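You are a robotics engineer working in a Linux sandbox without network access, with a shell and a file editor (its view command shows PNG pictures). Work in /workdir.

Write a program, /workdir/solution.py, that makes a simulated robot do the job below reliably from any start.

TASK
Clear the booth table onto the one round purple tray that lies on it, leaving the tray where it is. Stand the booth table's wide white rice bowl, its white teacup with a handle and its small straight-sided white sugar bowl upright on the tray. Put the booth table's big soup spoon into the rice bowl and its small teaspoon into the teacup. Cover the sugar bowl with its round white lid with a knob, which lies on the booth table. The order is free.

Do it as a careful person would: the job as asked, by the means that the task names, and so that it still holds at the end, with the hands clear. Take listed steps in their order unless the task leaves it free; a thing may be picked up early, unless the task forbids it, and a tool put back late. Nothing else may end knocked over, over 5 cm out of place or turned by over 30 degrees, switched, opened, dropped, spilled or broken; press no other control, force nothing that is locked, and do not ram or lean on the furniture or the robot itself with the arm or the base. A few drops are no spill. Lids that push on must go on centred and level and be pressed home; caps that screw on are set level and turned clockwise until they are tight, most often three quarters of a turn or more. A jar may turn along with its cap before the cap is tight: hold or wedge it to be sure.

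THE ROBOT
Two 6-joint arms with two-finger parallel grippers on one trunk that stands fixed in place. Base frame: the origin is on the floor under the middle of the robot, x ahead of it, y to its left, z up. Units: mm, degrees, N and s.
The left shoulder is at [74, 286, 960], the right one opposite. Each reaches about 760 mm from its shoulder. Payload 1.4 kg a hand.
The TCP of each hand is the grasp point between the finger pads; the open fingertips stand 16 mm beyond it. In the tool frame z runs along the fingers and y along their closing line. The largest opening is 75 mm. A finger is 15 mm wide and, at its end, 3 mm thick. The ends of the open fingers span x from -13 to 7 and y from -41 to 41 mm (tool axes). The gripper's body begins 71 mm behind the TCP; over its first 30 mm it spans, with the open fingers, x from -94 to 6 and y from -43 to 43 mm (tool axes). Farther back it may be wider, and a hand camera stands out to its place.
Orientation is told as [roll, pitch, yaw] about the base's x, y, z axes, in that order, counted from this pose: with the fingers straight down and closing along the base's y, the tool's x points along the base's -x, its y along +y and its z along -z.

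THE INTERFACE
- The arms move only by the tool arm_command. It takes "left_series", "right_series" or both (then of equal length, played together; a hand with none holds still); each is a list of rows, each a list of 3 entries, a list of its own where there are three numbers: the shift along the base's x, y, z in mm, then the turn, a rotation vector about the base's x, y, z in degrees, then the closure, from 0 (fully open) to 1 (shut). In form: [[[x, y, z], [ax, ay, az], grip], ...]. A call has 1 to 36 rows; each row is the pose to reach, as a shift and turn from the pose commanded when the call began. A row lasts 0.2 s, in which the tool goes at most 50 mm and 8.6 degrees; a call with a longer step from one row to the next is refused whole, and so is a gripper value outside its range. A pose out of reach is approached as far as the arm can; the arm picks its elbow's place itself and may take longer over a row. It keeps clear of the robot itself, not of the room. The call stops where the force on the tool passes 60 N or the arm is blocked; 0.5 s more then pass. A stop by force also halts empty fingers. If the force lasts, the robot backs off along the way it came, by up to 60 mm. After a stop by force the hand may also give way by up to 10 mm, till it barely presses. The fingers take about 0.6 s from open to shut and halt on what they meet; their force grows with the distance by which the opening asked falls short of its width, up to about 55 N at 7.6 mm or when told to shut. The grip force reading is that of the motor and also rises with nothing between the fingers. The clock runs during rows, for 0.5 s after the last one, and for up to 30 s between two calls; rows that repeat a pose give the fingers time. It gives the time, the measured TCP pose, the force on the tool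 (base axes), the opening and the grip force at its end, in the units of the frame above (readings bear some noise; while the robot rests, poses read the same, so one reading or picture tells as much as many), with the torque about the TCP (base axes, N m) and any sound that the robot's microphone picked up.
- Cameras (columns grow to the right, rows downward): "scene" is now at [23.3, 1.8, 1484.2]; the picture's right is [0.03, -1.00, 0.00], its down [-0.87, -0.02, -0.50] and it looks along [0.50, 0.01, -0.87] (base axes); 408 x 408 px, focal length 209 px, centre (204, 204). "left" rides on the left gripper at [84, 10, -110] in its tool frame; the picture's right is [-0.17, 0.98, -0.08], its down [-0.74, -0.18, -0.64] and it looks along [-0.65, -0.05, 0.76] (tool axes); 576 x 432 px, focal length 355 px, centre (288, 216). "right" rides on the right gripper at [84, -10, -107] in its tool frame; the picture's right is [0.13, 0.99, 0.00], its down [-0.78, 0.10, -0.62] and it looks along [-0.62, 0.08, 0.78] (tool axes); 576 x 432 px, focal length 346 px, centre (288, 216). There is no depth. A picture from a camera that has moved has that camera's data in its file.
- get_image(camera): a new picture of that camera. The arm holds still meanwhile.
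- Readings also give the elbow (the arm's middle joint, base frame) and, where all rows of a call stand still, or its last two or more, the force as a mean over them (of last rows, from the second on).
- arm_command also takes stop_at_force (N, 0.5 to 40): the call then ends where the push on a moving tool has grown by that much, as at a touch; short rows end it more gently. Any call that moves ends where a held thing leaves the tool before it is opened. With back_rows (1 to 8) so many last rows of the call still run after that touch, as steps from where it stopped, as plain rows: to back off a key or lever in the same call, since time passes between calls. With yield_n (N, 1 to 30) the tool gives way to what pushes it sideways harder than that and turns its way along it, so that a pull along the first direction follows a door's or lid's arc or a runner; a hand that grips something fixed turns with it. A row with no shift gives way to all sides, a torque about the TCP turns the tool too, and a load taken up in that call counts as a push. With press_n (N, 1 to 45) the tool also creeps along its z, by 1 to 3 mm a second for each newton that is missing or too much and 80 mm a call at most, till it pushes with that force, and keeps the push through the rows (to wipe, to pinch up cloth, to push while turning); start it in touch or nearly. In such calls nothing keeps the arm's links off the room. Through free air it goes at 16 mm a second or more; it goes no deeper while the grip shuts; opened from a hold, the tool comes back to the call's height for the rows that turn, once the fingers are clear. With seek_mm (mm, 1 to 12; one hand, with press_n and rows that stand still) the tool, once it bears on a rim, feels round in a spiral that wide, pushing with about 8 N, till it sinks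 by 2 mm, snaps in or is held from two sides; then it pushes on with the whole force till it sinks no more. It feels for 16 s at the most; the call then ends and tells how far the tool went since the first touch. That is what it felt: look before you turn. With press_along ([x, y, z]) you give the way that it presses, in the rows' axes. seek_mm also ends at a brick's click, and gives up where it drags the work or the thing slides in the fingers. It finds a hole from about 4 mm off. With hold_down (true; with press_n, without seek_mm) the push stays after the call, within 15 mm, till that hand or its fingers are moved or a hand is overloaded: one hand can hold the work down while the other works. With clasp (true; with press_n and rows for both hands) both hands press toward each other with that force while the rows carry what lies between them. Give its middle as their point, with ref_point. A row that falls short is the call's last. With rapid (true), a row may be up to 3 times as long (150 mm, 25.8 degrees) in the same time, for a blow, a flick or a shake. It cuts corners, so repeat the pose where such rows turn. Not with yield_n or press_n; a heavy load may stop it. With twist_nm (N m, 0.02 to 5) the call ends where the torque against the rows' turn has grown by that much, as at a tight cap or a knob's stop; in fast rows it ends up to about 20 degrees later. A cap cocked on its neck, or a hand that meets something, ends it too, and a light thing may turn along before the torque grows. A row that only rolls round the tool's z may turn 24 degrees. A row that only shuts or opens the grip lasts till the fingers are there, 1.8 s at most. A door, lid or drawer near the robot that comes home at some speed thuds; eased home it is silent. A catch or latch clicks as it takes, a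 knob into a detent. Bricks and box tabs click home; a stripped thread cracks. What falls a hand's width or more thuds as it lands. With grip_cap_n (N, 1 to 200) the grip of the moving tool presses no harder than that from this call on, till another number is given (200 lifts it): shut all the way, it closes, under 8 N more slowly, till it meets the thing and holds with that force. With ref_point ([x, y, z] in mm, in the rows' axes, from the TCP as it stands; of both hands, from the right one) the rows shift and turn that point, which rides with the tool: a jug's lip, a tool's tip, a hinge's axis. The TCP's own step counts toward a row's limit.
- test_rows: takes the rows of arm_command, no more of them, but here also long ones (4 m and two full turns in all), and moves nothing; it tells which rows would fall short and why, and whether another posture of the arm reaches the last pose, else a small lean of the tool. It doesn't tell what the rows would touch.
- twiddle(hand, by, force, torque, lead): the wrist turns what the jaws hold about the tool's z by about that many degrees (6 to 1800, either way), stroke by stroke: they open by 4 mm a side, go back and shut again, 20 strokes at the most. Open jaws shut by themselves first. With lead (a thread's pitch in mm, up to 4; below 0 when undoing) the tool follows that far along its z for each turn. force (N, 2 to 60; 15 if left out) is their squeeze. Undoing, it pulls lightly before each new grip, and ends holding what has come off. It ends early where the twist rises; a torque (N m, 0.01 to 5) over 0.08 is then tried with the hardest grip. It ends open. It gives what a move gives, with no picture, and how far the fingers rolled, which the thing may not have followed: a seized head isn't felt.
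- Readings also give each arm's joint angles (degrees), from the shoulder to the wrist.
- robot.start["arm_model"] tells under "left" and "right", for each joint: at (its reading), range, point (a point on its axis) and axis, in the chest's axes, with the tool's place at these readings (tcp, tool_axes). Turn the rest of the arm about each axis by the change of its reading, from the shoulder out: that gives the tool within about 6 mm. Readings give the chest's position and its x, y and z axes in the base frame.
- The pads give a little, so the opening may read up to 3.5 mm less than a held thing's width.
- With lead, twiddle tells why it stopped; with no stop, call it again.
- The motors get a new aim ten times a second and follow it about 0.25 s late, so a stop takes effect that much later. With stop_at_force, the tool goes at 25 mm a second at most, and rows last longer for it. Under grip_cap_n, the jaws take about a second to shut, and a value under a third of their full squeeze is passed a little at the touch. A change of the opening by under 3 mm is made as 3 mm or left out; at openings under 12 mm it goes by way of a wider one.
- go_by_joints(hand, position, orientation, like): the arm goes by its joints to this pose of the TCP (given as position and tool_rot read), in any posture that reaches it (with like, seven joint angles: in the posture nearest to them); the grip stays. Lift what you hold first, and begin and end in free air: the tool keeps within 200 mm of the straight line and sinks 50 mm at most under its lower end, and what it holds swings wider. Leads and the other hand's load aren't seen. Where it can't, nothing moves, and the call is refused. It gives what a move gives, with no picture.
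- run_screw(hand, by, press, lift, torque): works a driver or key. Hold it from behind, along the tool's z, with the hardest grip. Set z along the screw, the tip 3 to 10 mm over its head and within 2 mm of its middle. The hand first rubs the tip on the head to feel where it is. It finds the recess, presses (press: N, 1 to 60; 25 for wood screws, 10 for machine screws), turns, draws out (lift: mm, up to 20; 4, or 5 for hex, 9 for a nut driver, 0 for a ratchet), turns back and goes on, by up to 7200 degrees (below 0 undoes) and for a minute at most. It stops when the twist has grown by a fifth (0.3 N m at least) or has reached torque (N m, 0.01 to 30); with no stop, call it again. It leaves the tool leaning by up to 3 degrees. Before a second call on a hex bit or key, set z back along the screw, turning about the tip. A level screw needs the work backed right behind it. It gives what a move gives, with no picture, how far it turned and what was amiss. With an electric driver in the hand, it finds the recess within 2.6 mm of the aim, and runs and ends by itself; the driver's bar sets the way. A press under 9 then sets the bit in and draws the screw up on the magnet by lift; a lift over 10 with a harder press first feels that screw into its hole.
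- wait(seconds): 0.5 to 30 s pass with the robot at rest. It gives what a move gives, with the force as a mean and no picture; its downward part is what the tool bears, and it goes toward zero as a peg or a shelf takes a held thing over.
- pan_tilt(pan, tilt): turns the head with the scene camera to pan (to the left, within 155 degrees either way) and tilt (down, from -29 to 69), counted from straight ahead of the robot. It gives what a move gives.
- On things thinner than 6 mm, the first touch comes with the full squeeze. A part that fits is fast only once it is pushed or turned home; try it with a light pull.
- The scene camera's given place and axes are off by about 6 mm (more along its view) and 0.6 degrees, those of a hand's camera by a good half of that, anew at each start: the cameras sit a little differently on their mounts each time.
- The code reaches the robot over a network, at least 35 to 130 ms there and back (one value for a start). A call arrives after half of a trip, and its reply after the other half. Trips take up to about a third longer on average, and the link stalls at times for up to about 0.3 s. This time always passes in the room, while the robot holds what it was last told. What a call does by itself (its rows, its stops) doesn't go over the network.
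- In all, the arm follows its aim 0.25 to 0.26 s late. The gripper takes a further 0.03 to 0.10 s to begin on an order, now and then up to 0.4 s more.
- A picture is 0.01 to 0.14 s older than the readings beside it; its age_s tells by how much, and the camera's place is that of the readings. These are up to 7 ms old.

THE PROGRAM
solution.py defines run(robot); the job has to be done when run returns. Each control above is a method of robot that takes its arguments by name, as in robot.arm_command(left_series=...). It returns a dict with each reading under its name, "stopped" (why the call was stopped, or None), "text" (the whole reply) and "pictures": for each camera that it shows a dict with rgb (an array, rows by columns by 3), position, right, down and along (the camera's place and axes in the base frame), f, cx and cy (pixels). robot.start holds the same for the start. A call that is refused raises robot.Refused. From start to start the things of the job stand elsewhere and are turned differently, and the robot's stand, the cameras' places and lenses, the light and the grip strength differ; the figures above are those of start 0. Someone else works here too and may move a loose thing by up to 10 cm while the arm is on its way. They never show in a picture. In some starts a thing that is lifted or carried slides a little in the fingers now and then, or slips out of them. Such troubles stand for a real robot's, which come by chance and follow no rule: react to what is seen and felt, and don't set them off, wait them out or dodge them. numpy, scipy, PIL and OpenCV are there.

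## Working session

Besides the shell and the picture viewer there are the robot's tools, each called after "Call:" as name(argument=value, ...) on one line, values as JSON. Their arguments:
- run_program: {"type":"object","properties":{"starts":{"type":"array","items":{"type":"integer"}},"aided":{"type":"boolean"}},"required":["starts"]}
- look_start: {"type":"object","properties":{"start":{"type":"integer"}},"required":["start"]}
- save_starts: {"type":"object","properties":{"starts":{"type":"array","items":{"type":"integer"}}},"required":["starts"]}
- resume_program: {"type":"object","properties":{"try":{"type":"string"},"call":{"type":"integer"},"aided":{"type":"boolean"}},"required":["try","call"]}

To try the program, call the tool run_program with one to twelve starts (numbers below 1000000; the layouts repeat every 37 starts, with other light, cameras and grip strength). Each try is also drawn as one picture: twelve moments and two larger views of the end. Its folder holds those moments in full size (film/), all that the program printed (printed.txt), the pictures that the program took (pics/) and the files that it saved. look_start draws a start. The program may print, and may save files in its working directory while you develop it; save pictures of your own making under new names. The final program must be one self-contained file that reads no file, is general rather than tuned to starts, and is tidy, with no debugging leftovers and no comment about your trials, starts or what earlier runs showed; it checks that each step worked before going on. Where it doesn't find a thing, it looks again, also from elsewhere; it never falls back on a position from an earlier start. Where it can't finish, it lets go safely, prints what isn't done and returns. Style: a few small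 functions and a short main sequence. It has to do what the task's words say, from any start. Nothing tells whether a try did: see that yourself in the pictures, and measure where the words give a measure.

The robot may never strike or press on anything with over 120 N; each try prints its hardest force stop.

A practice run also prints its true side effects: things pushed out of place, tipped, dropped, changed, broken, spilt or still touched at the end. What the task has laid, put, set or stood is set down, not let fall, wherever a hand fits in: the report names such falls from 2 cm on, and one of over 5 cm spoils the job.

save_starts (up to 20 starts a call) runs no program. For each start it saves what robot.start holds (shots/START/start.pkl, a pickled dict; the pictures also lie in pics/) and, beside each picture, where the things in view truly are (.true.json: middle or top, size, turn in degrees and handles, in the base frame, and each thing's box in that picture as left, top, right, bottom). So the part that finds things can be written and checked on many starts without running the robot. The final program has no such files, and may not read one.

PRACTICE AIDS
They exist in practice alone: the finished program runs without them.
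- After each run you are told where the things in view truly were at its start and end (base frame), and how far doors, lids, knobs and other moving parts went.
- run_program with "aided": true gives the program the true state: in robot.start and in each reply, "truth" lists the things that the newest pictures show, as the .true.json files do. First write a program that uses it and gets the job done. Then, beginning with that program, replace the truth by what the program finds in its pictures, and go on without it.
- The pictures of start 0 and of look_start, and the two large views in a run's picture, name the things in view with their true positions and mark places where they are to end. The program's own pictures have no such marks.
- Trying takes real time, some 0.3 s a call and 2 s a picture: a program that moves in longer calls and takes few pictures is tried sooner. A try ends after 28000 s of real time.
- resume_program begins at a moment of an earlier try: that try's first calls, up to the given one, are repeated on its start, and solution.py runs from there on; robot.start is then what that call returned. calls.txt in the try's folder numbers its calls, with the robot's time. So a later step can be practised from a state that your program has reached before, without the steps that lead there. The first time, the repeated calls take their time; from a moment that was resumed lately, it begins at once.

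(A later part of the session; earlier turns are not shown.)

```bash
cd /workdir && cat src/a_head.py src/b_plan.py
```

```text
"""Clears the booth table onto its tray: three dishes, the sugar bowl's lid and two spoons.

Lengths are in mm, angles in degrees, weights in N; poses are 4x4 matrices in the base frame.
"""
import itertools
from collections import Counter
from contextlib import suppress
from dataclasses import dataclass, field

import cv2
import numpy as np
from scipy import interpolate, ndimage, spatial
from scipy.spatial.transform import Rotation

UP = np.array([0.0, 0.0, 1.0])
SHOULDERS = {"left": np.array([60.0, 300.0, 960.0]), "right": np.array([60.0, -300.0, 960.0])}
SHOULDER_OUT, UPPER_ARM, FOREARM, WRIST, ELBOW_BEND = 20.0, 264.0, 252.2, 74.0, 13.76
SHOULDER_SIZE = 110.0
WRIST_IN_TOOL = np.array([-44.0, 0.0, -166.3])
JOINT_RANGES = {hand: np.array([base, (-85, 115), (27, 168), (-85.5, 85.5), (-85, 85), (-115, 115)]).T
                for hand, base in (("left", (-74, 145)), ("right", (-145, 74)))}
JOINT_LAG = np.array([0.21, 0.8, 0.39, 0.34, 0.35, 0.22])
JOINT_STIFFNESS = np.array([24.4, 24.4, 24.4, 3.05, 3.05, 3.05])
PLATE_MIDDLE, PLATE_HALF = np.array([40.0, 0.0, 827.0]), np.array([122.0, 435.0, 25.0])
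MAX_OPENING, KNOB_OPENING, GRASP_OPENING, PLATE_MARGIN, HAND_WEIGHT = 75.0, 48.0, 36.0, 16.0, 0.23


@dataclass(frozen=True)
class Round:
    """A round thing: the radius, height and half thickness of its rim, its widest radius, its top,
    the slant of its wall at the rim, and its profile as (radius, height) from the foot up."""
    rim: float
    height: float
    lip: float
    radius: float
    top: float
    flare: float = 0.0
    profile: tuple = ()


@dataclass(frozen=True)
class Spoon:
    """A spoon lies along its x axis, head ahead; pitch and seat tell how it rests in its dish."""
    length: float
    top: float
    head: tuple
    handle: tuple
    grip_at: float
    pitch: float
    seat: tuple


SHAPES = {
    "tray": Round(200.0, 27.0, 2.0, 202.0, 29.0),
    "rice bowl": Round(60.3, 58.0, 2.0, 62.5, 60.0, 11.0, ((30, 5), (40, 12), (50, 23), (57.6, 37), (60.5, 48), (61.8, 56))),
    "teacup": Round(42.3, 60.2, 1.8, 44.0, 62.0, 7.0, ((25, 6), (31, 14), (37.5, 23), (40.6, 34), (42.1, 47), (43.3, 58))),
    "sugar bowl": Round(36.7, 63.0, 2.2, 44.5, 65.0, -8.0,
                        ((31.5, 4), (36.6, 11), (41.3, 19), (44.7, 29), (43.4, 40), (40.1, 51), (38.8, 58), (38.9, 63))),
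    "lid": Round(36.4, 8.7, 2.0, 39.0, 36.0, 0.0, ((32.5, 1), (32.5, 5), (37.4, 7), (38.4, 8.7), (37.4, 10.5), (30.5, 13.1),
                                                   (19.7, 16), (7.9, 17.7), (5.1, 22), (8.2, 26.3), (9.8, 31))),
    "teaspoon": Spoon(140.0, 14.0, (22.0, 14.0), (4.3, 2.0), -30.0, 52.0, (2.0, 33.0)),
    "soup spoon": Spoon(177.0, 18.0, (23.5, 22.2), (5.7, 2.6), -42.0, 35.0, (5.0, 28.0)),
}
WEIGHTS = {"rice bowl": 2.85, "teacup": 1.55, "sugar bowl": 1.9, "lid": 0.5, "teaspoon": 0.1, "soup spoon": 0.2}
DISHES = ("rice bowl", "teacup", "sugar bowl")
SPOONS = ("teaspoon", "soup spoon")
HOMES = {"lid": "sugar bowl", "teaspoon": "teacup", "soup spoon": "rice bowl"}
JOB = DISHES + tuple(HOMES)
TABLE_HEIGHT, TRAY_FLOOR, TRAY_USABLE, TRAY_FLAT = 750.0, 4.0, 132.0, 150.0
LID_SEAT, KNOB_HEIGHT, UPRIGHT = 58.0, 31.0, np.cos(np.radians(15))
LEAST_SCORE = {"tray": 0.25, "lid": 0.5, **dict.fromkeys(DISHES, 0.5), **dict.fromkeys(SPOONS, 0.38)}
LEAST_SPOT, LEAST_HANDLE, SURELY_UPRIGHT, CLOSE_UP = 0.4, 0.62, 0.68, 0.65
ANY_HEIGHT, KNOWN_HEIGHT = (-14, -5, 4, 13, 22), range(-12, 13, 3)
MAX_TRIES, MAX_STEPS = 8, 30


class Failed(Exception):
    """A step did not work."""


@dataclass
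class World:
    """What is known: each thing's pose, points of the table's top, and the tool poses that led to nothing."""
    poses: dict = field(default_factory=dict)
    ground: np.ndarray = field(default_factory=lambda: np.empty((0, 3)))
    failed: list = field(default_factory=list)

    @property
    def table(self):
        return self.poses["tray"][2, 3] if "tray" in self.poses else TABLE_HEIGHT

    def is_raised(self, name):
        """Whether a lid or spoon is known to lie on or in a dish."""
        return name in self.poses and self.poses[name][2, 3] > self.table + 35

    def is_tipped(self, name):
        return name in self.poses and self.poses[name][2, 2] < UPRIGHT

    def stands_on_tray(self, name):
        return name in self.poses and not self.is_tipped(name) and apart(self.poses[name], self.poses["tray"]) < TRAY_FLAT

    def beyond_table(self, poses):
        """How far poses lie outside what is known of the table."""
        return norm(place(poses)[..., None, :2] - self.ground[:, :2]).min(-1, initial=np.inf)

    def shift(self, by):
        """Each camera and posture sees the whole table a little elsewhere."""
        self.poses = {name: shifted(pose, by) for name, pose in self.poses.items()}
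        self.ground = self.ground + by


# ---------------------------------------------------------------- geometry

def frame(xyz=(0.0, 0.0, 0.0), order="Z", *angles):
    """Poses from places and intrinsic Euler angles; the arguments broadcast."""
    xyz = np.asarray(xyz, float)
    *angles, _ = np.broadcast_arrays(*(angles or (0.0,)), xyz[..., 0])
    turn = Rotation.from_euler(order, np.stack(angles, -1).reshape(-1, len(order)), degrees=True)
    out = np.zeros(angles[0].shape + (4, 4))
    out[..., :3, :3] = turn.as_matrix().reshape(angles[0].shape + (3, 3))
    out[..., :3, 3], out[..., 3, 3] = xyz, 1.0
    return out


def tool(xyz, yaw, side, lean):
    """Tool poses: lean points the fingers away from the camera's side, side along their closing line."""
    return frame(xyz, "ZXY", yaw, side, 180.0 - np.asarray(lean))


def tool_angles(pose):
    yaw, side, pitch = Rotation.from_matrix(pose[:3, :3]).as_euler("ZXY", degrees=True)
    return np.array([yaw, side, wrap(180.0 - pitch)])


def wrap(angle):
    return (angle + 180.0) % 360.0 - 180.0


def heading(vector):
    return np.degrees(np.arctan2(vector[..., 1], vector[..., 0]))


def level_vector(angle):
    angle = np.radians(angle)
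    return np.stack([np.cos(angle), np.sin(angle), np.zeros_like(angle)], -1)


def norm(vector):
    return np.linalg.norm(vector, axis=-1)


def unit(vector):
    return vector / (norm(vector)[..., None] + 1e-9)


def place(pose):
    return pose[..., :3, 3]


def apart(a, b):
    """The level distance between two poses."""
    return norm(a[..., :2, 3] - b[..., :2, 3])


def shifted(pose, shift):
    out = np.array(pose)
    out[..., :3, 3] += shift
    return out


def carried(pose, points):
    """Points given in a pose's own axes, in the base frame."""
    return points @ np.swapaxes(pose[..., :3, :3], -1, -2) + pose[..., None, :3, 3]


def top_of(name, pose):
    """The middle of a rim, of the lid's knob or of a spoon."""
    return carried(pose, (8.0 if name in SPOONS else KNOB_HEIGHT if name == "lid" else SHAPES[name].height) * UP[None])[0]


def turn_between(a, b):
    return Rotation.from_matrix(b[..., :3, :3] @ np.swapaxes(a[..., :3, :3], -1, -2)).as_rotvec(degrees=True)


def stepped(pose, shift, turn):
    out = shifted(pose, shift)
    out[:3, :3] = Rotation.from_rotvec(turn, degrees=True).as_matrix() @ pose[:3, :3]
    return out


def tilt_between(a, b):
    """The turn that brings the z axis of one pose to that of another."""
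    axis = np.cross(a[:3, 2], b[:3, 2])
    return unit(axis) * np.degrees(np.arctan2(norm(axis), a[:3, 2] @ b[:3, 2]))


def combinations(*ranges):
    return [grid.ravel().astype(float) for grid in np.meshgrid(*ranges, indexing="ij")]


def grid(middle, reach, step, heights=(0,)):
    x, y, z = combinations(np.arange(-reach, reach + 1, step), np.arange(-reach, reach + 1, step), heights)
    return middle + np.column_stack([x, y, z])[np.hypot(x, y) <= reach]


def joints_of(hand, pose):
    """The joint angles for tool poses; beyond reach the elbow comes out straight."""
    x, y, z = (pose[..., :3, k] for k in range(3))
    wrist = place(pose) + pose[..., :3, :3] @ WRIST_IN_TOOL - SHOULDERS[hand]
    out = level_vector(heading(wrist))
    pitch = np.arctan2((z * out).sum(-1), z[..., 2]) % (2 * np.pi)
    swing = np.arcsin(np.clip((z * np.cross(UP, out)).sum(-1), -1, 1))
    back = np.cos(pitch)[..., None] * out - np.sin(pitch)[..., None] * UP
    roll = np.arctan2((back * y).sum(-1), (back * x).sum(-1))
    far = norm(wrist[..., :2]) - SHOULDER_OUT - WRIST * np.sin(pitch)
    high = wrist[..., 2] - WRIST * np.cos(pitch)
    bend = np.arccos(np.clip((far ** 2 + high ** 2 - UPPER_ARM ** 2 - FOREARM ** 2) / (2 * UPPER_ARM * FOREARM), -1, 1))
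    shoulder = np.arctan2(far, high) - np.arctan2(FOREARM * np.sin(bend), UPPER_ARM + FOREARM * np.cos(bend))
    elbow = bend + np.radians(ELBOW_BEND)
    return np.degrees(np.stack([np.radians(heading(wrist)), shoulder, elbow, pitch - shoulder - elbow, swing, roll], -1))


def pose_of(hand, joints):
    """The tool poses for joint angles."""
    base, shoulder, elbow, wrist, swing, roll = np.moveaxis(joints, -1, 0)
    return (frame(SHOULDERS[hand], "Z", base) @ frame((SHOULDER_OUT, 0, 0), "Y", shoulder)
            @ frame(UPPER_ARM * UP, "Y", elbow - ELBOW_BEND) @ frame(FOREARM * UP, "Y", wrist + ELBOW_BEND)
            @ frame(WRIST * UP, "XZ", -swing, -roll) @ frame(-WRIST_IN_TOOL))


def within_reach(hand, path, margin=0.0):
    """The same poses, drawn toward the shoulder or tipped where a joint would come within this margin of its limit."""
    pulls = np.arange(0, 160, 4.0)
    inward = level_vector(heading(SHOULDERS[hand] - place(path)))
    joints = joints_of(hand, np.array([shifted(path, pull * inward) for pull in pulls]))
    allowed = np.clip(joints, JOINT_RANGES[hand][0] + margin, JOINT_RANGES[hand][1] - margin)
    best = (norm(joints - allowed) + pulls[:, None] / 10).argmin(0)
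    return pose_of(hand, allowed[best, range(len(path))])

# ---------------------------------------------------------------- planning

def hand_balls(opening):
    """Balls (x, y, z, radius in tool axes) that cover the hand; the first four are the fingers' ends."""
    fingers = [(-3, 2, 8, 8), (-6, 4, -8, 11), (-4, 9, -32, 14), (-24, 7, -32, 13), (-4, 13, -56, 17), (-44, 13, -56, 18)]
    balls = [(x, side * (opening / 2 + y), z, r) for x, y, z, r in fingers for side in (-1, 1)]
    balls += [(x, y, -82, 20) for x in (-79, -12) for y in (-31, 0, 31)]
    return np.array(balls + [(-44, 0, -125, 38), (-44, 0, -175, 42), (20, 0, -120, 12), (55, 0, -118, 14), (90, 0, -116, 24)], float)


def thing_balls(name):
    """Balls (x, y, z, radius in its own axes) that cover a thing."""
    shape = SHAPES[name]
    if name in SPOONS:
        return np.array([(x * shape.length, 0, 9, 8) for x in np.linspace(-0.46, 0.4, 7)])
    ring = (shape.radius - 12) * level_vector(np.arange(0, 360, 30.0)) + (shape.top - 12) * UP
    foot = 18 * level_vector(np.arange(0, 360, 90.0)) + 12 * UP
    handle = [(57, 0, 45), (50, 0, 30)] if name == "teacup" else np.empty((0, 3))
    if name == "lid":
        ring[:, 2] = 12
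    return np.pad(np.vstack([ring, foot, handle]), ((0, 0), (0, 1)), constant_values=12)


def gap_to(name, pose, points):
    """The distances of points from a thing."""
    local, shape = (points - place(pose)) @ pose[:3, :3], SHAPES[name]
    if name in SPOONS:
        local[..., 0] -= np.clip(local[..., 0], -shape.length / 2, shape.length / 2)
        return norm(local - 6 * UP) - 12
    out, over = norm(local[..., :2]) - shape.radius, np.abs(local[..., 2] - shape.top / 2) - shape.top / 2
    if name == "tray":
        out = np.abs(out + 7) - 7
    gap = np.hypot(np.maximum(out, 0), np.maximum(over, 0)) + np.minimum(np.maximum(out, over), 0)
    return np.minimum(gap, norm(local - (52, 0, 41)) - 18) if name == "teacup" else gap


def plate_gap(points):
    return norm(np.maximum(np.abs(points - PLATE_MIDDLE) - PLATE_HALF, 0))


def clearance(world, pose, balls, skip=(), table=True):
    """The least gap between balls that ride on each pose and the things, the table and the robot's plate and shoulders."""
    points = carried(pose, balls[:, :3])
    gap = plate_gap(points) - PLATE_MARGIN
    for shoulder in SHOULDERS.values():
        gap = np.minimum(gap, norm(points - shoulder) - SHOULDER_SIZE)
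    if table:
        gap = np.minimum(gap, points[..., 2] - world.table + 8)
    for name, where in world.poses.items():
        if name not in skip:
            gap = np.minimum(gap, gap_to(name, where, points))
    return (gap - balls[:, 3]).min(-1)


def off_plate(pose, balls):
    """The same pose, pushed ahead till the balls that ride on it are clear of the robot's plate."""
    poses = frame(np.outer(range(0, 120, 2), (1, 0, 0))) @ pose
    return poses[np.argmax(clearance(World(), poses, balls, table=False) > 6)]


def crowding(gap, least=6.0, ample=24.0):
    return np.where(gap < least, np.inf, 2.0 * (np.maximum(ample - gap, 0) / (ample - least)) ** 2)


def strain(hand, pose):
    """How near to the joints' limits tool poses are; infinite beyond them."""
    joints = joints_of(hand, pose)
    room = np.minimum(joints - JOINT_RANGES[hand][0], JOINT_RANGES[hand][1] - joints)
    return np.where(room.min(-1) < 0, np.inf, (np.maximum(1 - room / (10, 10, 25, 8, 20, 10), 0) ** 2).sum(-1))


def doubt(world, poses):
    """A cost for tool poses like those that have led to nothing."""
    return sum(1.5 * np.exp(-((poses - pose)[..., :3, :3] ** 2).sum((-1, -2)) / 0.4 - (apart(poses, pose) / 70) ** 2)
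               for pose in world.failed)


def hand_cost(world, hand, name, poses):
    """The cost of tool poses in which a hand takes or leaves the named thing."""
    cost = strain(hand, poses) + 0.3 * strain(hand, shifted(poses, 30 * UP)) + doubt(world, poses)
    fit = np.isfinite(cost)
    balls = hand_balls(GRASP_OPENING)
    cost[fit] += crowding(np.minimum(clearance(world, poses[fit], balls[4:], (name,)),
                                     clearance(world, poses[fit], balls[:4], (name, HOMES.get(name)), table=False)))
    return cost


def holds_of(name):
    """The ways to hold a thing, as tool poses in its own axes, and their costs."""
    shape = SHAPES[name]
    if name in SPOONS:
        along, yaw, lean = combinations((-15, 0, 22, 44), (0, 180), (-50, -40, -28, -14, 0, 10, 20, 30, 38))
        holds = tool((shape.grip_at + along)[:, None] * (1, 0, 0) + 7 * UP, yaw, 0, lean) @ frame((3, 0, -10))
        return holds, (lean / 35) ** 2 + (along / 20) ** 2
    if name == "lid":
        yaw, lean = combinations(range(0, 360, 15), range(-30, 56, 5))
        return tool(KNOB_HEIGHT * UP, yaw, 0, lean) @ frame((1.5, 0, -5)), ((lean - 10) / 30) ** 2
    around, flip, lean = combinations(range(0, 360, 15), (-1, 1), (-25, -12, 0, 10, 20, 28, 35, 42, 48, 54))
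    point = (shape.rim - 6 * np.tan(np.radians(shape.flare))) * level_vector(around) + (shape.top - 6) * UP
    costs = np.where((name == "teacup") & (np.abs(wrap(around)) < 60), np.inf, (lean / 40) ** 2 + (lean / 54) ** 12)
    return tool(point, around + 90 * flip, flip * shape.flare, lean) @ frame((4, 0, 0)), costs


def grasps_of(name):
    """For each hold (columns) the tool poses that lead to it, and their costs: a spoon turns in line as the fingers shut."""
    holds, costs = holds_of(name)
    skew, roll = combinations(*(((0, -20, 20, -35, 35), (0, -15, 15, -28, 28)) if name in SPOONS else ((0,), (0,))))
    pinch = carried(holds, np.array([(-3, 0, 10)]))[:, 0]
    grasps = frame(pinch, "ZX", skew[:, None], roll[:, None]) @ frame(-pinch) @ holds
    return grasps, costs / 2 + ((skew / 15) ** 2 + (roll / 10) ** 2)[:, None]


def load_cost(world, name, poses):
    """The cost of leaving a thing in these poses, by how close it comes to others."""
    gap = clearance(world, poses, thing_balls(name), (name, HOMES.get(name)), table=False)
    return 0.3 * crowding(gap, 3.0, 15.0)


def seats_in(name, dish):
    """The poses in which a lid or spoon may be left on or in the dish with this pose, and their costs."""
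    if name == "lid":
        yaw = np.arange(0, 360, 15.0)
        return frame(place(dish) + LID_SEAT * UP, "Z", yaw), np.zeros(len(yaw))
    shape = SHAPES[name]
    yaw, steeper, roll = combinations(range(0, 360, 15), (0, 8), range(-60, 61, 15))
    head = place(dish) + shape.seat[0] * level_vector(yaw) + shape.seat[1] * UP
    poses = frame(head, "ZYX", yaw, shape.pitch + steeper, roll) @ frame((shape.head[0] - shape.length / 2, 0, -6))
    return poses, (roll / 35) ** 2 + steeper / 8


def standing(points, step=15):
    """Upright poses at these points, turned every way."""
    return frame(np.reshape(points, (-1, 1, 3)), "Z", np.arange(0, 360.0, step)).reshape(-1, 4, 4)


def pair_costs(world, hand, name, poses):
    """The costs of each hold (columns) on the thing in each of these poses (rows)."""
    holds, cost = holds_of(name)
    return hand_cost(world, hand, name, poses[:, None] @ holds) + cost / 2


@dataclass
class Move:
    """One hand takes a thing with a grasp, carries it with a hold and leaves it in the goal pose."""
    cost: float
    name: str
    hand: str
    grasp: np.ndarray
    hold: np.ndarray
    goal: np.ndarray
    final: bool


RELAY_COST = 3.0


def best_grasps(world, hand, name):
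    """For each hold the best grasp and its cost; a thing that seems just out of reach is tried all the same."""
    (grasps, grasp_costs), pose = grasps_of(name), world.poses[name]
    for nearer in (0, 12, 24):
        supposed = shifted(pose, nearer * level_vector(heading(SHOULDERS[hand] - place(pose))))
        costs = hand_cost(world, hand, name, supposed @ grasps) + grasp_costs + nearer
        if np.isfinite(costs.min()):
            break
    return grasps[costs.argmin(0), range(costs.shape[1])], costs.min(0)


def seating_costs(name):
    """A spoon held near its head takes the fingers into its dish, and a hand that leans far cannot see under the lid."""
    holds = holds_of(name)[0]
    if name in SPOONS:
        return np.where(carried(holds, np.array([(-3, 0, 10)]))[:, 0, 0] > -25, np.inf, 0)
    return 16 * np.maximum(-holds[:, 2, 0] - 0.57, 0) * (name == "lid")


def plan_move(world, name, goals, goal_costs):
    """The best move to one of the goals, or else to a bare place from which a hand can take it there."""
    holds, moves, grasps, take, leave = holds_of(name)[0], [], {}, {}, {}
    goal_costs = (goal_costs + load_cost(world, name, goals) + (norm(turn_between(world.poses[name], goals)) / 240) ** 2)[:, None]
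    for hand in SHOULDERS:
        grasps[hand], take[hand] = best_grasps(world, hand, name)
        leave[hand] = pair_costs(world, hand, name, goals) + goal_costs + seating_costs(name)
        total = take[hand] + leave[hand]
        goal, k = np.unravel_index(total.argmin(), total.shape)
        moves.append(Move(total.min(), name, hand, grasps[hand][k], holds[k], goals[goal], True))
    beside_tray = world.ground[norm(world.ground - place(world.poses["tray"])) > 260]
    if min(move.cost for move in moves) > RELAY_COST + min(cost.min() for cost in leave.values()) and len(beside_tray):
        stops = standing(beside_tray, 30 if name in SPOONS else 90)
        there = {hand: pair_costs(world, hand, name, stops) for hand in SHOULDERS}
        onward = np.min([(there[hand] + leave[hand].min(0)).min(1) for hand in SHOULDERS], 0)
        onward = 1.2 * onward + crowding(clearance(world, stops, thing_balls(name), (name,), table=False), 20.0, 60.0)
        for hand in SHOULDERS:
            total = take[hand] + 0.3 * there[hand] + (onward + apart(stops, world.poses[name]) / 500)[:, None]
            stop, k = np.unravel_index(total.argmin(), total.shape)
            moves.append(Move(total.min() + RELAY_COST, name, hand, grasps[hand][k], holds[k], stops[stop], False))
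    return min(moves, key=lambda move: move.cost)


def slot_costs(world, dish, slots):
    """How hard it is to stand a dish at each slot and to bring its lid or spoon there."""
    bare, total = World({"tray": world.poses["tray"]}), 0.0
    extra = next(name for name, home in HOMES.items() if home == dish)
    seats, seat_costs = seats_in(extra, np.eye(4))
    every = len(seats) if extra == "lid" else 2
    for name, goals, costs in ((dish, np.eye(4)[None], 0.0), (extra, seats[::every], seat_costs[::every, None])):
        options = []
        for hand in SHOULDERS:
            take = pair_costs(bare, hand, name, world.poses[name][None])[0] if name in world.poses else np.zeros(1)
            given = costs + seating_costs(name) + np.minimum(take if name in SPOONS else take.min(), RELAY_COST)
            options.append([(given + pair_costs(bare, hand, name, shifted(goals, slot))).min() for slot in slots])
        total = total + np.min(options, 0) * (2.0 if name == "lid" else 1.0)
    return total


def tray_slots(world):
    """The places on the half of the tray that faces the robot."""
    middle = place(world.poses["tray"])
    rings = [out * level_vector(heading(-middle) + np.arange(-108, 109, step)) for out, step in ((TRAY_USABLE, 6), (112, 9), (75, 18), (30, 54))]
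    return middle + np.vstack(rings) + TRAY_FLOOR * UP


def share_tray(world, dishes):
    """A place for every known dish: a slot for the named ones, clear of the others and easy to reach."""
    slots = tray_slots(world)
    options = {dish: slots if dish in dishes else place(world.poses[dish])[None] for dish in DISHES if dish in world.poses}
    index = dict(zip(options, np.ix_(*(range(len(places)) for places in options.values()))))
    total = sum(slot_costs(world, dish, slots)[index[dish]] for dish in dishes)
    for a, b in itertools.combinations(options, 2):
        if a in dishes or b in dishes:
            gap = norm(options[a][index[a]] - options[b][index[b]]) - SHAPES[a].radius - SHAPES[b].radius
            total = total + crowding(gap, 8.0, 45.0) + crowding(gap, 8.0, 18.0)
    if not np.isfinite(total.min()):
        raise Failed("there is no room within reach on the tray")
    return {dish: options[dish][k] for dish, k in zip(options, np.unravel_index(total.argmin(), total.shape))}


def plan_dish(world, dishes):
    """The next move of a dish toward the tray; the one that will stand between the others goes first."""
    slots = share_tray(world, dishes)
    middle = np.mean(list(slots.values()), 0)
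    moves = [plan_move(world, dish, standing(slots[dish]), 0.0) for dish in dishes]
    return min(moves, key=lambda move: move.cost + norm(slots[move.name] - middle) / 20)


def arc(hand, start, end, height, bend):
    """Poses from start to end that swing round the shoulder, this high at least and bent aside, without tipping the hand."""
    def terms(pose):
        offset = place(pose) - SHOULDERS[hand]
        yaw, side, lean = tool_angles(pose)
        return np.array([heading(offset), norm(offset[:2]), pose[2, 3], wrap(yaw - heading(offset)), side, lean])

    corners = np.array([terms(start), terms(start), terms(end), terms(end)])
    corners[1:3, 2] = np.maximum(corners[1:3, 2], height)
    way = np.vstack([np.linspace(corners[k], corners[k + 1], count) for k, count in enumerate((16, 48, 16))])
    points = SHOULDERS[hand] * (1, 1, 0) + way[:, 1:2] * level_vector(way[:, 0]) + way[:, 2:3] * UP
    points += np.outer(np.interp(range(len(way)), (16, 26, 53, 63), (0, bend, bend, 0)), unit(np.cross(UP, points[-1] - points[0])))
    from_ends = np.minimum(norm(points - points[0]), norm(points - points[-1]))
    margin = np.outer(np.minimum(from_ends / 60, 1), (0, 0, 11, 3, 3, 0))
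    return within_reach(hand, tool(points, way[:, 0] + way[:, 3], way[:, 4], way[:, 5]), margin)


def by_joints(hand, path):
    """The same arc with its middle straight in the joints' angles, which may tip the hand."""
    return np.concatenate([path[:16], pose_of(hand, np.linspace(*joints_of(hand, path[[16, -17]]), 48)), path[-16:]])


def tightness(world, path, balls, load):
    """How much of the room that is wanted along a path is lacking; near its ends less is wanted."""
    gaps = clearance(world, path, balls, (load,))
    wanted = np.min([gaps[end] - 3 + apart(path, path[end]) / 2 for end in (0, -1)], 0).clip(max=22)
    return ((wanted - gaps) / np.maximum(wanted - 3, 8)).max(initial=0)


def plan_path(world, hand, start, end, balls, load=None):
    """The lowest arc on which the hand and its load keep clear of everything.
    Dishes and the lid stay level, and dishes go round other things where the table has room."""
    heights = np.arange(min(start[2, 3], end[2, 3], 1100), 1101.0, 10.0)
    stray = {bend: world.beyond_table(arc(hand, start, end, 0, bend)[26:54]).max() for bend in range(-120, 121, 40)}
    bends = [bend for bend in stray if bend == 0 or load in DISHES and stray[bend] < 45]
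    ways = sorted(itertools.product(heights, bends), key=lambda way: way[0] + abs(way[1]) / 5)
    paths = [arc(hand, start, end, *way) for way in ways]
    paths += [by_joints(hand, path) for path in paths if load in (None, *SPOONS)]
    lack = np.array([tightness(world, path, balls, load) for path in paths])
    if lack.min() > 1:
        raise Failed("no clear way for the %s hand" % hand)
    return paths[np.argmax(lack < lack.min() + 0.05)]


def stand_off(world, hand, pose, balls, name):
    """The pose drawn back toward the hand's camera as far as there is room, so that it sees all of the named thing."""
    poses = pose @ frame(np.outer((0, 15, 30, 45, 60), (0.6, 0, -0.8)))
    free = np.isfinite(strain(hand, poses)) & (clearance(world, poses, balls, (name,)) > 14)
    return poses[np.cumprod(free[1:]).sum()]


def plan_look(world, hand, sight, balls, point, like=None):
    """The cost and pose in which a hand's camera sees a point well; sight is its line of view in tool axes."""
    yaw, side, lean = combinations(range(0, 360, 15), range(-40, 41, 10), range(-30, 41, 10))
    poses = tool(point, yaw, side, lean) @ frame(-sight[1])
    line = carried(poses, np.linspace(*sight, 12))
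    cost = (0.3 * strain(hand, poses) + doubt(world, poses) + 3 * (1 + unit(line[:, -1] - line[:, 0])[:, 2])
            + crowding(clearance(world, poses, balls), 15.0, 40.0)
            + crowding(plate_gap(line).min(1), 10.0, 60.0))
    if like is not None:
        cost += (norm(turn_between(like, poses)) / 60) ** 2
    return cost.min(), poses[cost.argmin()]
```

```bash
cd /workdir && cat src/d_see.py src/c_arm.py
```

```text
# ---------------------------------------------------------------- seeing

def box_corners(low, high):
    return np.array(list(itertools.product(*zip(low, high))), float)


def hand_hulls(pose, opening):
    """The corners of convex bodies that cover the gripper's body and its fingers."""
    finger = np.vstack([box_corners((-12, -1, 16), (6, 5, 17)), box_corners((-60, -1, -72), (6, 34, -52))])
    hulls = [box_corners((-94, -opening / 2 - 36, -105), (6, opening / 2 + 30, -62))]
    return [carried(pose, hull) for hull in hulls + [(finger + (0, opening / 2, 0)) * (1, side, 1) for side in (-1, 1)]]


def lid_hull():
    ring = level_vector(np.arange(0, 360, 20.0))
    return np.vstack([34 * ring, 40 * ring + 6 * UP, 40 * ring + 11 * UP, 11 * ring + 36 * UP])


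def camera_pose(picture):
    pose = frame(picture["position"])
    pose[:3, :3] = Rotation.from_matrix(np.transpose([picture["right"], picture["down"], picture["along"]])).as_matrix()
    return pose


class View:
    """A picture, its camera, and the part of it that the robot does not hide."""

    def __init__(self, picture, hulls=(), error=0.0):
        self.axes, self.eye, self.f = camera_pose(picture)[:3, :3], np.subtract(picture["position"], error), picture["f"]
        self.centre = np.array([picture["cx"], picture["cy"]]) - 0.5
        self.rgb = np.asarray(picture["rgb"], np.float32) + 4
        self.light = np.log(self.rgb.mean(2))
        self.shown = np.ones(self.light.shape, np.float32)
        for hull in [box_corners(PLATE_MIDDLE - PLATE_HALF, PLATE_MIDDLE + PLATE_HALF), *hulls]:
            self.hide(hull)

    def hide(self, hull):
        points = np.linspace(hull[:, None], hull[None], 30).reshape(-1, 3)
        points = points[(points - self.eye) @ self.axes[:, 2] > 10]
        if len(points):
            cv2.fillConvexPoly(self.shown, cv2.convexHull(np.int32(self.pixels(points))), 0)

    def pixels(self, points):
        local = ((points - self.eye).reshape(-1, 3) @ self.axes).reshape(points.shape)
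        return local[..., :2] * (self.f / np.maximum(local[..., 2:], 1)) + self.centre

    def scale(self, point):
        """The size of a pixel at this point."""
        return max((point - self.eye) @ self.axes[:, 2], 90) / self.f

    def sample(self, image, points):
        pixels = np.float32(self.pixels(points)).reshape(1, -1, 2)
        parts = [cv2.remap(image, pixels[:, k:k + 30000], None, cv2.INTER_LINEAR) for k in range(0, pixels.shape[1], 30000)]
        return np.hstack(parts).reshape(points.shape[:-1] + image.shape[2:])

    def marks(self, scale, level=0.25):
        """How much each pixel stands out from its surroundings, from 0 to 1."""
        ground = np.log(cv2.medianBlur(np.uint8(self.rgb - 4), 2 * int(20 / scale + 4) + 1) + 4.0)
        square = ((np.log(self.rgb) - ground) ** 2).mean(2)
        return np.float32(square / (square + level ** 2))

    def showing(self, name, scale):
        """An image in which the named thing is bright."""
        if name in SPOONS:
            return 0.2 * ndimage.grey_closing(self.marks(scale, 0.35), 2 * int(1.2 / scale) + 1)
        return np.log(self.rgb) @ (0.7, -1.0, 0.3) if name == "tray" else self.light

    def edges(self, showing, blur, sharp=False):
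        """The edges of the picture's brightness, and those of an image that shows a thing bright."""
        plain = self.edges_of(self.light, blur, sharp)
        return plain, plain if showing is self.light else self.edges_of(showing, blur, sharp)

    def edges_of(self, light, blur, sharp):
        """For each pixel, the way its edge runs in space with the bright side to the left, and whether it is shown.
        Strong edges count little more than weak ones; if sharp, they count fully only along their crest."""
        down, right = (ndimage.gaussian_filter(light, blur, order) for order in ((1, 0), (0, 1)))
        v, u = (np.indices(light.shape) - self.centre[::-1, None, None]) / self.f
        way = np.cross(np.dstack([u, v, np.ones_like(u)]), np.dstack([right, down, -right * u - down * v])) @ self.axes.T
        slope = np.hypot(right, down) * blur * 2.5
        crest = ndimage.maximum_filter(slope, 2 * int(1.7 * blur) + 1) if sharp else slope
        way *= (self.shown * slope / (crest + (0.2 if sharp else 0.07)) / (norm(way) + 1e-9))[..., None]
        return np.float32(np.dstack([way, self.shown]))


def curve(points, swell, bright, both_sides=False):
    """Rows (point, tangent, swell, bright) of an outline that has the thing to its left and lies swell outside the points."""
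    tangents = np.gradient(points, axis=0, edge_order=2)
    rows = np.column_stack(np.broadcast_arrays(*points.T, *tangents.T, swell, bright, both_sides))
    return np.vstack([rows, rows * (1, 1, 1, -1, -1, -1, 1, 1, 1)]) if both_sides else rows


def handle_line(name, count):
    """Points along a spoon's arched handle, from its end to its neck."""
    shape, part = SHAPES[name], np.linspace(0, 1, count)
    end, neck = shape.handle[0] - shape.length / 2, shape.length / 2 - 2 * shape.head[0] - 4
    rise = np.interp(part, np.linspace(0, 1, 6), (0.17, 0.14, 0.35, 0.68, 0.92, 0.8))
    return np.column_stack([end + part * (neck - end), 0 * part, shape.top * rise])


def outline_of(name, detail=1):
    """The edges by which a thing is known, in its own axes."""
    shape, ring = SHAPES[name], level_vector(np.arange(0, 360, 15 / detail))
    if name in SPOONS:
        handle = handle_line(name, 12 * detail)
        width = np.interp(np.linspace(0, 1, len(handle)), (0.2, 1), shape.handle)
        head = ring[::2] * (*shape.head, 0) + (shape.length / 2 - shape.head[0], 0, 0.72 * shape.top)
        tip = shape.handle[0] * level_vector(np.linspace(140, 220, 1 + 2 * detail)) + handle[0]
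        return np.vstack([part for bright in (0, 1)
                          for part in (curve(handle, width, bright, True), curve(head, 0.5, bright), curve(tip, 0.5, bright))])
    rim = curve(shape.rim * ring + shape.height * UP, shape.lip, 1, name in DISHES)
    return np.vstack([rim, curve(5.5 * ring[::3] + KNOB_HEIGHT * UP, 4.5, 0)]) if name == "lid" else rim


def flanks(profile, eye, count):
    """The outline rows where rays from the eye graze a round body with this profile."""
    out, up = interpolate.pchip_interpolate(range(len(profile)), profile, np.linspace(0, len(profile) - 1, count)).T
    slant = -np.gradient(out) / np.gradient(up)
    cosine = (out + slant * (up - eye[2])) / norm(eye[:2])
    out, up, slant, cosine = np.tile(np.array([out, up, slant, cosine])[:, np.abs(cosine) < 1], 2)[..., None]
    ways = level_vector(heading(eye) + np.degrees(np.arccos(cosine[:, 0])) * np.repeat((-1, 1), len(out) // 2))
    points = out * ways + up * UP
    return np.pad(np.hstack([points, np.cross(ways + slant * UP, points - eye)]), ((0, 0), (0, 3)))


def outline_in(view, name, pose, detail, blur):
    """A thing's outline as a view shows it in about this pose: with its flanks, less what it hides itself,
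    and with the two sides of thin parts moved apart by the blur."""
    outline, profile = outline_of(name, detail), np.array(getattr(SHAPES[name], "profile", ()))
    outline[:, 6] = np.where(outline[:, 8], (outline[:, 6] ** 4 + blur ** 4) ** 0.25, outline[:, 6])
    eye = carried(np.linalg.inv(pose), view.eye[None])[0]
    if not len(profile) or norm(eye) > 380:
        return outline
    outline = np.vstack([outline, flanks(profile, eye, 2 * len(profile) * detail)])
    rays = unit(outline[:, :3] - eye)
    before = outline[:, :3] - np.arange(4, 90, 4)[:, None, None] * rays
    inside = np.interp(before[..., 2] + outline[:, 6], profile[:, 1], profile[:, 0], 0, 0) > norm(before[..., :2]) + 1
    on_wall = outline[:, 8] * unit(np.cross(rays, outline[:, 3:6]))[:, 2] < -0.35
    return outline[~inside.any(0) & ~on_wall]


def evidence(view, edges, outline, poses, shifts=np.zeros(3)):
    """How well the edges bear out an outline at each of the poses, from 0 to 1; what is hidden counts little."""
    total = shown = 0.0
    for bright in np.unique(outline[:, 7]):
        rows = outline[outline[:, 7] == bright]
        points, tangents = carried(poses, rows[:, :3]), rows[:, 3:6] @ np.swapaxes(poses[..., :3, :3], -1, -2)
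        rays = unit(points - view.eye)
        outward = unit(np.cross(rays, tangents))
        found = view.sample(edges[int(bright)], points + rows[:, 6:7] * outward + shifts)
        along = np.einsum("...k,...k", found[..., :3], np.cross(outward, rays))
        if not bright:
            along = 2 * np.abs(along) - 1.15 * np.sqrt(np.einsum("...k,...k", found[..., :3], found[..., :3]))
        total, shown = total + along.sum(-1), shown + found[..., 3].sum(-1)
    return total / (0.7 * shown + 0.3 * len(outline))


def finger_evidence(view, poses, opening):
    """How well a hand's picture shows the dark ends of its fingers at each of the tool poses."""
    corners = np.array([(6, 6.6, -4), (6, 3.1, 16), (6, 0, 16), (-4.7, 0, 16), (-27.4, 0, -14)]) + (0, opening / 2, 0)
    outline = [curve(np.linspace(start, end, count)[1:-1][::-side] * (1, side, 1), 0, 1)
               for side in (-1, 1) for start, end, count in zip(corners, corners[1:], (10, 5, 5, 8))]
    return evidence(view, view.edges(view.light, 1.3, True), np.vstack(outline), poses)


def peaks(points, scores, spacing, count):
    """The indices of the best points that keep this spacing."""
    found, left = [], np.argsort(-scores)
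    while len(left) and len(found) < count:
        found.append(left[0])
        left = left[norm(points[left] - points[left[0]]) > spacing]
    return found


def search(view, name, poses, shifts, step, count):
    """The likeliest poses of a thing among these poses under these shifts, which lie step apart."""
    usual = shifted(poses[len(poses) // 2], shifts.mean(0))
    scale = view.scale(place(usual))
    blur = max(0.55 * step / scale, 0.7)
    edges, outline = view.edges(view.showing(name, scale), blur), outline_in(view, name, usual, 1, np.hypot(blur, 0.6) * scale)
    parts = np.array_split(shifts[:, None, None], 1 + len(shifts) * len(poses) // 2000)
    scores = np.vstack([evidence(view, edges, outline, poses, part) for part in parts])
    return [shifted(poses[scores[k].argmax()], shifts[k]) for k in peaks(shifts, scores.max(1), 4 * step, count)]


def fit(view, name, pose, spread, pivot=None):
    """The score and the pose near this one that suits the picture best; spread is how far it may be off in each of six ways."""
    scale, random = view.scale(place(pose)), np.random.default_rng(0)
    mean, cover, light, found = np.zeros(6), np.eye(6), view.showing(name, scale), pose
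    pivot = outline_of(name)[:, :3].mean(0) if pivot is None else pivot
    blurs = np.array([min(0.6 * spread[0], 2.0), min(0.4 * spread[0], 1.0), 1.0])
    for blur, sharp in zip(np.clip(blurs / scale, 0.7, (9, 9, 1.2)), (spread[0] > 2, True, True)):
        edges, outline = view.edges(light, blur, sharp), outline_in(view, name, found, 3, np.hypot(blur, 0.6) * scale)
        cover = 2 * cover
        for _ in range(6):
            draws = np.clip(np.vstack([mean, random.multivariate_normal(mean, cover, 200)]), -3.5, 3.5)
            steps = draws * spread
            poses = pose @ frame(pivot + steps[:, :3], "XYZ", *steps[:, 3:].T) @ frame(-pivot)
            order = np.argsort(draws ** 2 @ (0.001, 0.001, 0.003, 0.003, 0.003, 0.001) - evidence(view, edges, outline, poses))
            best, found = draws[order[:25]], poses[order[0]]
            mean, cover = best.mean(0), (best - mean).T @ (best - mean) / len(best)
    return evidence(view, view.edges(light, blur), outline, found), found


def find(view, name, near, reach, close=False):
    """The score and pose of a thing in a hand's picture, within this reach of a pose; close up, its height and turn are known."""
    if name in SPOONS:
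        turns, heights, spread = np.arange(-10, 11, 5) if close else np.arange(-180, 180, 5), (-6, 6), (5, 2, 4, 0, 1.5, 2)
        groups = [near @ frame((0, 0, 0), "Z", part) for part in (turns[abs(turns) < 90], turns[abs(turns) >= 90]) if len(part)]
    else:
        groups, heights, spread = [near[None]], KNOWN_HEIGHT if close else ANY_HEIGHT, (4, 4, 3 if close else 6, 2.5, 2.5, 0)
    step = 6 if name == "tray" else 3
    guesses = [guess for poses in groups for guess in search(view, name, poses, grid(0, reach, step, heights), step, 3)]
    return best_of(fit(view, name, guess, spread) for guess in guesses)


def find_again(view, name, near):
    """The score and pose of a round thing that a picture from close by has just shown in this pose."""
    guesses = search(view, name, near[None], grid(0, 10, 2, (-4, -2, 0, 2, 4)), 2, 2)
    return best_of(fit(view, name, guess, (1.5, 1.5, 1, 0.5, 0.5, 0)) for guess in [near, *guesses])


def find_tipped(view, name, near, pivot, reach):
    """The score and pose of a round thing that may have tipped about a point in its own axes and slid a little."""
    tipped = near @ frame(pivot, "XY", *combinations(range(-24, 25, 4), range(-24, 25, 4))) @ frame(-pivot)
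    guesses = [near, *search(view, name, tipped, grid(0, reach, 3, (-6, -3, 0, 3, 6)), 3, 1)]
    steady, moved = (fit(view, name, guess, (2, 2, 2, 4, 4, 0), pivot) for guess in guesses)
    return polished(view, name, moved[1] if moved[0] > steady[0] + 0.08 else steady[1])


def find_lying(view, name, point):
    """The score and pose of a dish that has tipped over at about this point of the table; the pose that explains most wins."""
    def worth(found):
        return (found[0] - 0.25) * len(outline_in(view, name, found[1], 3, 1.0))

    top, ways = SHAPES[name].top * UP, combinations(range(0, 360, 18), (15, 38, 60, 82))
    poses = frame(point + 0.62 * top, "ZY", *ways) @ frame(-top / 2)
    edges, shifts = view.edges(view.light, 2.5 / view.scale(point)), grid(0, 60, 4, (-8, 10))
    scores = np.array([evidence(view, edges, outline_in(view, name, pose, 1, 2.5), pose, shifts[:, None]) for pose in poses])
    guesses = sorted(zip(scores.max(1), shifted(poses, shifts[scores.argmax(1)])), key=worth)[-6:]
    return max((fit(view, name, guess, (4, 4, 5, 7, 7, 0)) for _, guess in guesses), key=worth)


def find_inside(view, name, dish):
    """The score and pose of a spoon that leans in the dish with this pose; its handle has to show from the side."""
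    shape = SHAPES[name]
    yaw, pitch = combinations(range(0, 360, 4), shape.pitch + np.array([-14, -6, 2]))
    poses = frame(place(dish) + (shape.seat[1] - 10) * UP, "ZY", yaw, pitch) @ frame((shape.head[0] - shape.length / 2, 0, -6))
    guesses = search(view, name, poses[poses[:, :3, 0] @ unit(place(dish) - view.eye) < 0.85], grid(0, 24, 3), 3, 2)
    score, pose = best_of(fit(view, name, guess, (4, 3, 3, 8, 3, 2)) for guess in guesses)
    outline = outline_of(name, 3)
    return (score + evidence(view, view.edges(view.light, 1.2), outline[outline[:, 8] > outline[:, 7]], pose)) / 2, pose


def is_open(view, bowl):
    """Whether the sugar bowl's rim suits a hand's picture better than the lid in its place."""
    return find(view, "sugar bowl", bowl, 36)[0] > find(view, "lid", shifted(bowl, LID_SEAT * UP), 36)[0]


def polished(view, name, pose):
    """The best of several close fits along the line of view, the way in which a picture tells least."""
    toward = unit(view.eye - top_of(name, pose))
    return best_of(fit(view, name, shifted(pose, nearer * toward), (1, 1, 1, 2, 2, 0)) for nearer in (-3, 0, 2, 5))


def best_of(found):
    return max(found, key=lambda pair: pair[0])


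def find_tray(view):
    """The score and pose of the purple tray within the robot's reach, in the head's picture."""
    guesses = search(view, "tray", frame([(300, 0, TABLE_HEIGHT)]), grid(0, 900, 15, (-40, 0, 40)), 15, 3)
    return best_of(fit(view, "tray", guess, (8, 8, 30, 0, 0, 0)) for guess in guesses)


def turn_by_handle(view, cup):
    """The score of the teacup's handle, and the cup's pose with its x axis along the handle."""
    outline = curve(np.linspace((48, 0, 52), (64, 0, 48), 8), 4.0, 1, True)
    poses = cup @ frame((0, 0, 0), "Z", np.arange(0, 360, 1.5))
    scores = evidence(view, view.edges(view.light, 1.2), outline, poses)
    return scores.max(), poses[scores.argmax()]


def spoon_marks(view, marks, name, poses):
    """How much the picture shows a thin mark with a head on plain ground at each of the poses."""
    shape, ring, margin = SHAPES[name], level_vector(np.arange(0, 360, 60.0)), 8 + 2.5 * view.scale(place(poses).mean(0))
    head = np.array([shape.length / 2 - shape.head[0], 0, 0.6 * shape.top])
    handle = handle_line(name, 10)
    body = carried(poses, np.vstack([handle, head + 0.6 * ring * (*shape.head, 0)]))
    ground = carried(poses, np.vstack([handle[:8:2] + (0, margin, 0), handle[:8:2] - (0, margin, 0), handle[0] - (margin + 5, 0, 0),
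                                       head + np.delete(ring, 3, 0) * (shape.head[0] + margin, shape.head[1] + margin, 0)]))
    light, shown = view.sample(view.light, ground), view.sample(view.shown, ground) + 1e-3
    usual = np.average(light, 1, shown)
    uneven = np.average(view.sample(marks, ground) + 2 * np.abs(light - usual[:, None]), 1, shown)
    return view.sample(marks, body).mean(1) / (0.7 * view.sample(view.shown, body).mean(1) + 0.3) - uneven


def round_spots(view, world, name, points, count):
    """The likeliest scores and poses of a dish or the lid in the head's picture."""
    points = points[clearance(world, frame(points), np.array([(0, 0, 20, 20)]), (name,), table=False) > 0]
    if name == "lid":
        light = view.sample(ndimage.uniform_filter(view.light, 7), points + 15 * UP)
        points = points[light >= np.percentile(light, 75)]
    guesses = search(view, name, frame([points.mean(0)]), points - points.mean(0), 5, count)
    return sorted((fit(view, name, guess, (3, 3, 0, 0, 0, 0)) for guess in guesses), key=lambda pair: -pair[0])


def spoon_spots(view, world, name, points, count):
    """The likeliest scores and poses of a spoon in the head's picture."""
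    marks = view.marks(view.scale(points.mean(0))) * view.shown
    poses = standing(points[view.sample(ndimage.maximum_filter(marks, 3), points + 8 * UP) > 0.4], 9)
    poses = poses[clearance(world, poses, thing_balls(name)[::2], (name,), table=False) > -4]
    scores = spoon_marks(view, marks, name, poses) if len(poses) else np.empty(0)
    return [(scores[k], poses[k]) for k in peaks(place(poses), scores, 90, count)]


def changed_spots(view, earlier, world, name, points, count):
    """The poses at which the head's picture shows something that an earlier one did not and no known thing explains."""
    points = points[clearance(world, frame(points), np.array([(0, 0, 55, 25)]), (name,), table=False) > 0]
    now, then = (ndimage.gaussian_gradient_magnitude(each.light, 1.0) for each in (view, earlier))
    scores = view.sample(ndimage.gaussian_filter((now - then) * view.shown * earlier.shown, 7), points + SHAPES[name].top / 2 * UP)
    return frame(points[peaks(points, scores, 70, count)])


def likely_spots(view, world, name, points, count):
    return (spoon_spots if name in SPOONS else round_spots)(view, world, name, points, count)


# ---------------------------------------------------------------- moving

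class Arm:
    """One arm, with the pose that it is told to take (aim) and the one that it reads (pose)."""

    def __init__(self, robot, hand):
        self.robot, self.hand, self.opening = robot, hand, MAX_OPENING
        self.read(robot.start)
        self.aim = self.bound_for = self.pose
        self.move, self.weight = None, 0.0
        self.mount = np.linalg.inv(self.pose) @ camera_pose(robot.start["pictures"][hand])
        self.sight = carried(self.mount, np.array([(0, 0, 0), (0, -65, 283)]))
        self.mount_errors = grid(0, 13, 1, range(-13, 14))
        self.mount_evidence = -(norm(self.mount_errors) / 50) ** 2
        self.pose_in(robot.start["pictures"][hand])

    def read(self, reply):
        self.pose = frame(reply[self.hand + "_position"], "xyz", *reply[self.hand + "_tool_rot"]) @ tool((0, 0, 0), 0, 0, 0)
        self.width, self.elbow = reply[self.hand + "_grip_width"], np.array(reply[self.hand + "_elbow"])
        self.joints = list(reply[self.hand + "_joint angles"])

    def holds(self):
        return self.opening == 0 and self.width > 0.8

    def balls(self):
        """Balls in tool axes that cover the hand and what it holds, which may sag."""
        balls = hand_balls(max(self.width, self.opening))
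        if not self.holds():
            return balls
        load = np.vstack([thing_balls(self.move.name) - (0, 0, sag, 0) for sag in (0, 7 * self.weight)])
        return np.vstack([balls, np.column_stack([carried(np.linalg.inv(self.move.hold), load[:, :3]), load[:, 3]])])

    def pose_in(self, picture):
        """Takes the pose that goes with a picture; where it shows the open fingers tells how far the camera sits off its place."""
        self.pose = camera_pose(picture) @ np.linalg.inv(self.mount)
        if self.opening == MAX_OPENING:
            self.mount_evidence += finger_evidence(View(picture), self.pose @ frame(self.mount_errors), self.width) ** 3

    def view(self):
        picture = self.robot.get_image(camera=self.hand)["pictures"][self.hand]
        self.pose_in(picture)
        error = self.pose[:3, :3] @ self.mount_errors[self.mount_evidence.argmax()]
        SPY.log[-1]["error"] = error; print("#", SPY.n, "mount", self.hand, error @ self.pose[:3, :3], file=SPY.trace)
        return View(picture, hand_hulls(self.pose, self.width), error)

    def hulls(self):
        """The corners of convex bodies that cover the arm."""
        joints = [SHOULDERS[self.hand], self.elbow, carried(self.pose, 1.4 * WRIST_IN_TOOL[None])[0], place(self.pose)]
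        boxes = [box_corners(joint - 40, joint + 40) for joint in joints]
        return [np.vstack(pair) for pair in zip(boxes, boxes[1:])]

    def stay(self):
        """Makes the pose that the arm reads its aim."""
        self.aim = self.pose
        angles = Rotation.from_matrix((self.aim @ tool((0, 0, 0), 0, 0, 0))[:3, :3]).as_euler("xyz", degrees=True)
        with suppress(self.robot.Refused):
            self.read(self.robot.go_by_joints(hand=self.hand, position=place(self.aim).tolist(),
                                              orientation=angles.tolist(), like=self.joints))
            say("   stayed", place(self.pose) - place(self.aim))

    def send(self, poses):
        """One call with a row for each pose; a stop ends the step."""
        rows = [[(place(pose) - place(self.aim)).tolist(), turn_between(self.aim, pose).tolist(),
                 1 - self.opening / MAX_OPENING] for pose in poses]
        try:
            reply = self.robot.arm_command(**{self.hand + "_series": rows})
        except self.robot.Refused as refusal:
            raise Failed("the %s arm refused: %s" % (self.hand, refusal)) from None
        self.read(reply)
        self.aim = poses[-1]
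        if reply["stopped"] or "out of reach" in reply["text"] or norm(place(self.aim) - place(self.pose)) > 45:
            self.stay()
            raise Failed("the %s arm stopped: %s" % (self.hand, reply["stopped"] or "it fell short"))

    def follow(self, path, pace):
        """Moves the aim along the poses, gently at both ends."""
        path = np.concatenate([self.aim[None], path])
        shifts, turns = np.diff(place(path), axis=0), turn_between(path[:-1], path[1:])
        length = np.r_[0, np.cumsum(np.maximum(norm(shifts) / 46, norm(turns) / 8.2) / pace + 1e-9)]
        count = int(np.ceil(length[-1])) + 2
        speed = np.minimum(np.minimum(np.arange(count), np.arange(count)[::-1]) + 1, 3)
        marks = np.interp(np.cumsum(speed) / speed.sum() * length[-1], length, np.arange(len(path)))
        legs = np.minimum(marks.astype(int), len(shifts) - 1)
        poses = [stepped(path[k], part * shifts[k], part * turns[k]) for k, part in zip(legs, marks - legs)]
        for first in range(0, count, 36):
            self.send(poses[first:first + 36])

    def droop(self, joints):
        """How far the weights of the hand and of its load turn each joint back."""
        poses = pose_of(self.hand, joints + np.eye(7, 6))
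        energy = HAND_WEIGHT * poses[:, 2, 3]
        if self.weight:
            middle = carried(poses @ np.linalg.inv(self.move.hold), SHAPES[self.move.name].top / 2 * UP[None])
            energy += self.weight * middle[:, 0, 2]
        return (energy[:6] - energy[6]) / JOINT_STIFFNESS

    def ease(self, target, pace=0.2):
        """Goes straight to a pose close by, with each joint's aim ahead by as much as weight and friction hold it back."""
        now, aim, goal = joints_of(self.hand, np.array([self.pose, self.aim, *within_reach(self.hand, target[None])]))
        moves = np.minimum(np.abs(goal - now) / 0.15, 1)
        lead = moves * np.sign(goal - now) * JOINT_LAG + (1 - moves) * np.clip(aim - now - self.droop(now), -JOINT_LAG, JOINT_LAG)
        self.follow(off_plate(pose_of(self.hand, goal + lead + self.droop(goal)), hand_balls(self.width))[None], pace)

    def settle(self, target):
        """Eases to a pose till the hand is right over or under it."""
        for _ in range(3):
            self.ease(target)
            if apart(self.pose, target) < 1.2:
                break

    def travel(self, world, target):
        """Goes clear of everything to a pose, more slowly with a load, and sees that the load is still there."""
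        self.bound_for, load = target, self.move.name if self.opening == 0 else None
        if self.holds() or not load:
            path = plan_path(world, self.hand, self.aim, off_plate(target, self.balls()), self.balls(), load)
            self.follow(path, 0.6 if load else 1.0)
        if load and not self.holds():
            raise Failed("the %s has left the fingers" % load)

    def grip(self, opening):
        self.opening = min(opening, MAX_OPENING)
        self.send([self.aim] * 3)

    def let_go(self, away):
        """Leaves the load's weight to what it rests on, opens the fingers and draws them away."""
        self.weight = 0.0
        with suppress(Failed):
            self.follow(self.pose[None], 0.2)
        self.grip(self.width + 16)
        self.ease(shifted(self.pose, away))

    def touch_down(self, target, beyond, step=4.0):
        """Sinks to the target and at most so far beyond it; tells whether the hand came to bear on something."""
        reached = [6 * step, 5 * step]
        for height in np.arange(4 * step, -beyond - 1, -step):
            self.ease(shifted(target, height * UP))
            reached.append(self.pose[2, 3] - target[2, 3])
            if np.ptp(reached[-3:]) < 0.7 * step and reached[-1] - height > 6 + 2 * self.weight:
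                return True
        return False
```

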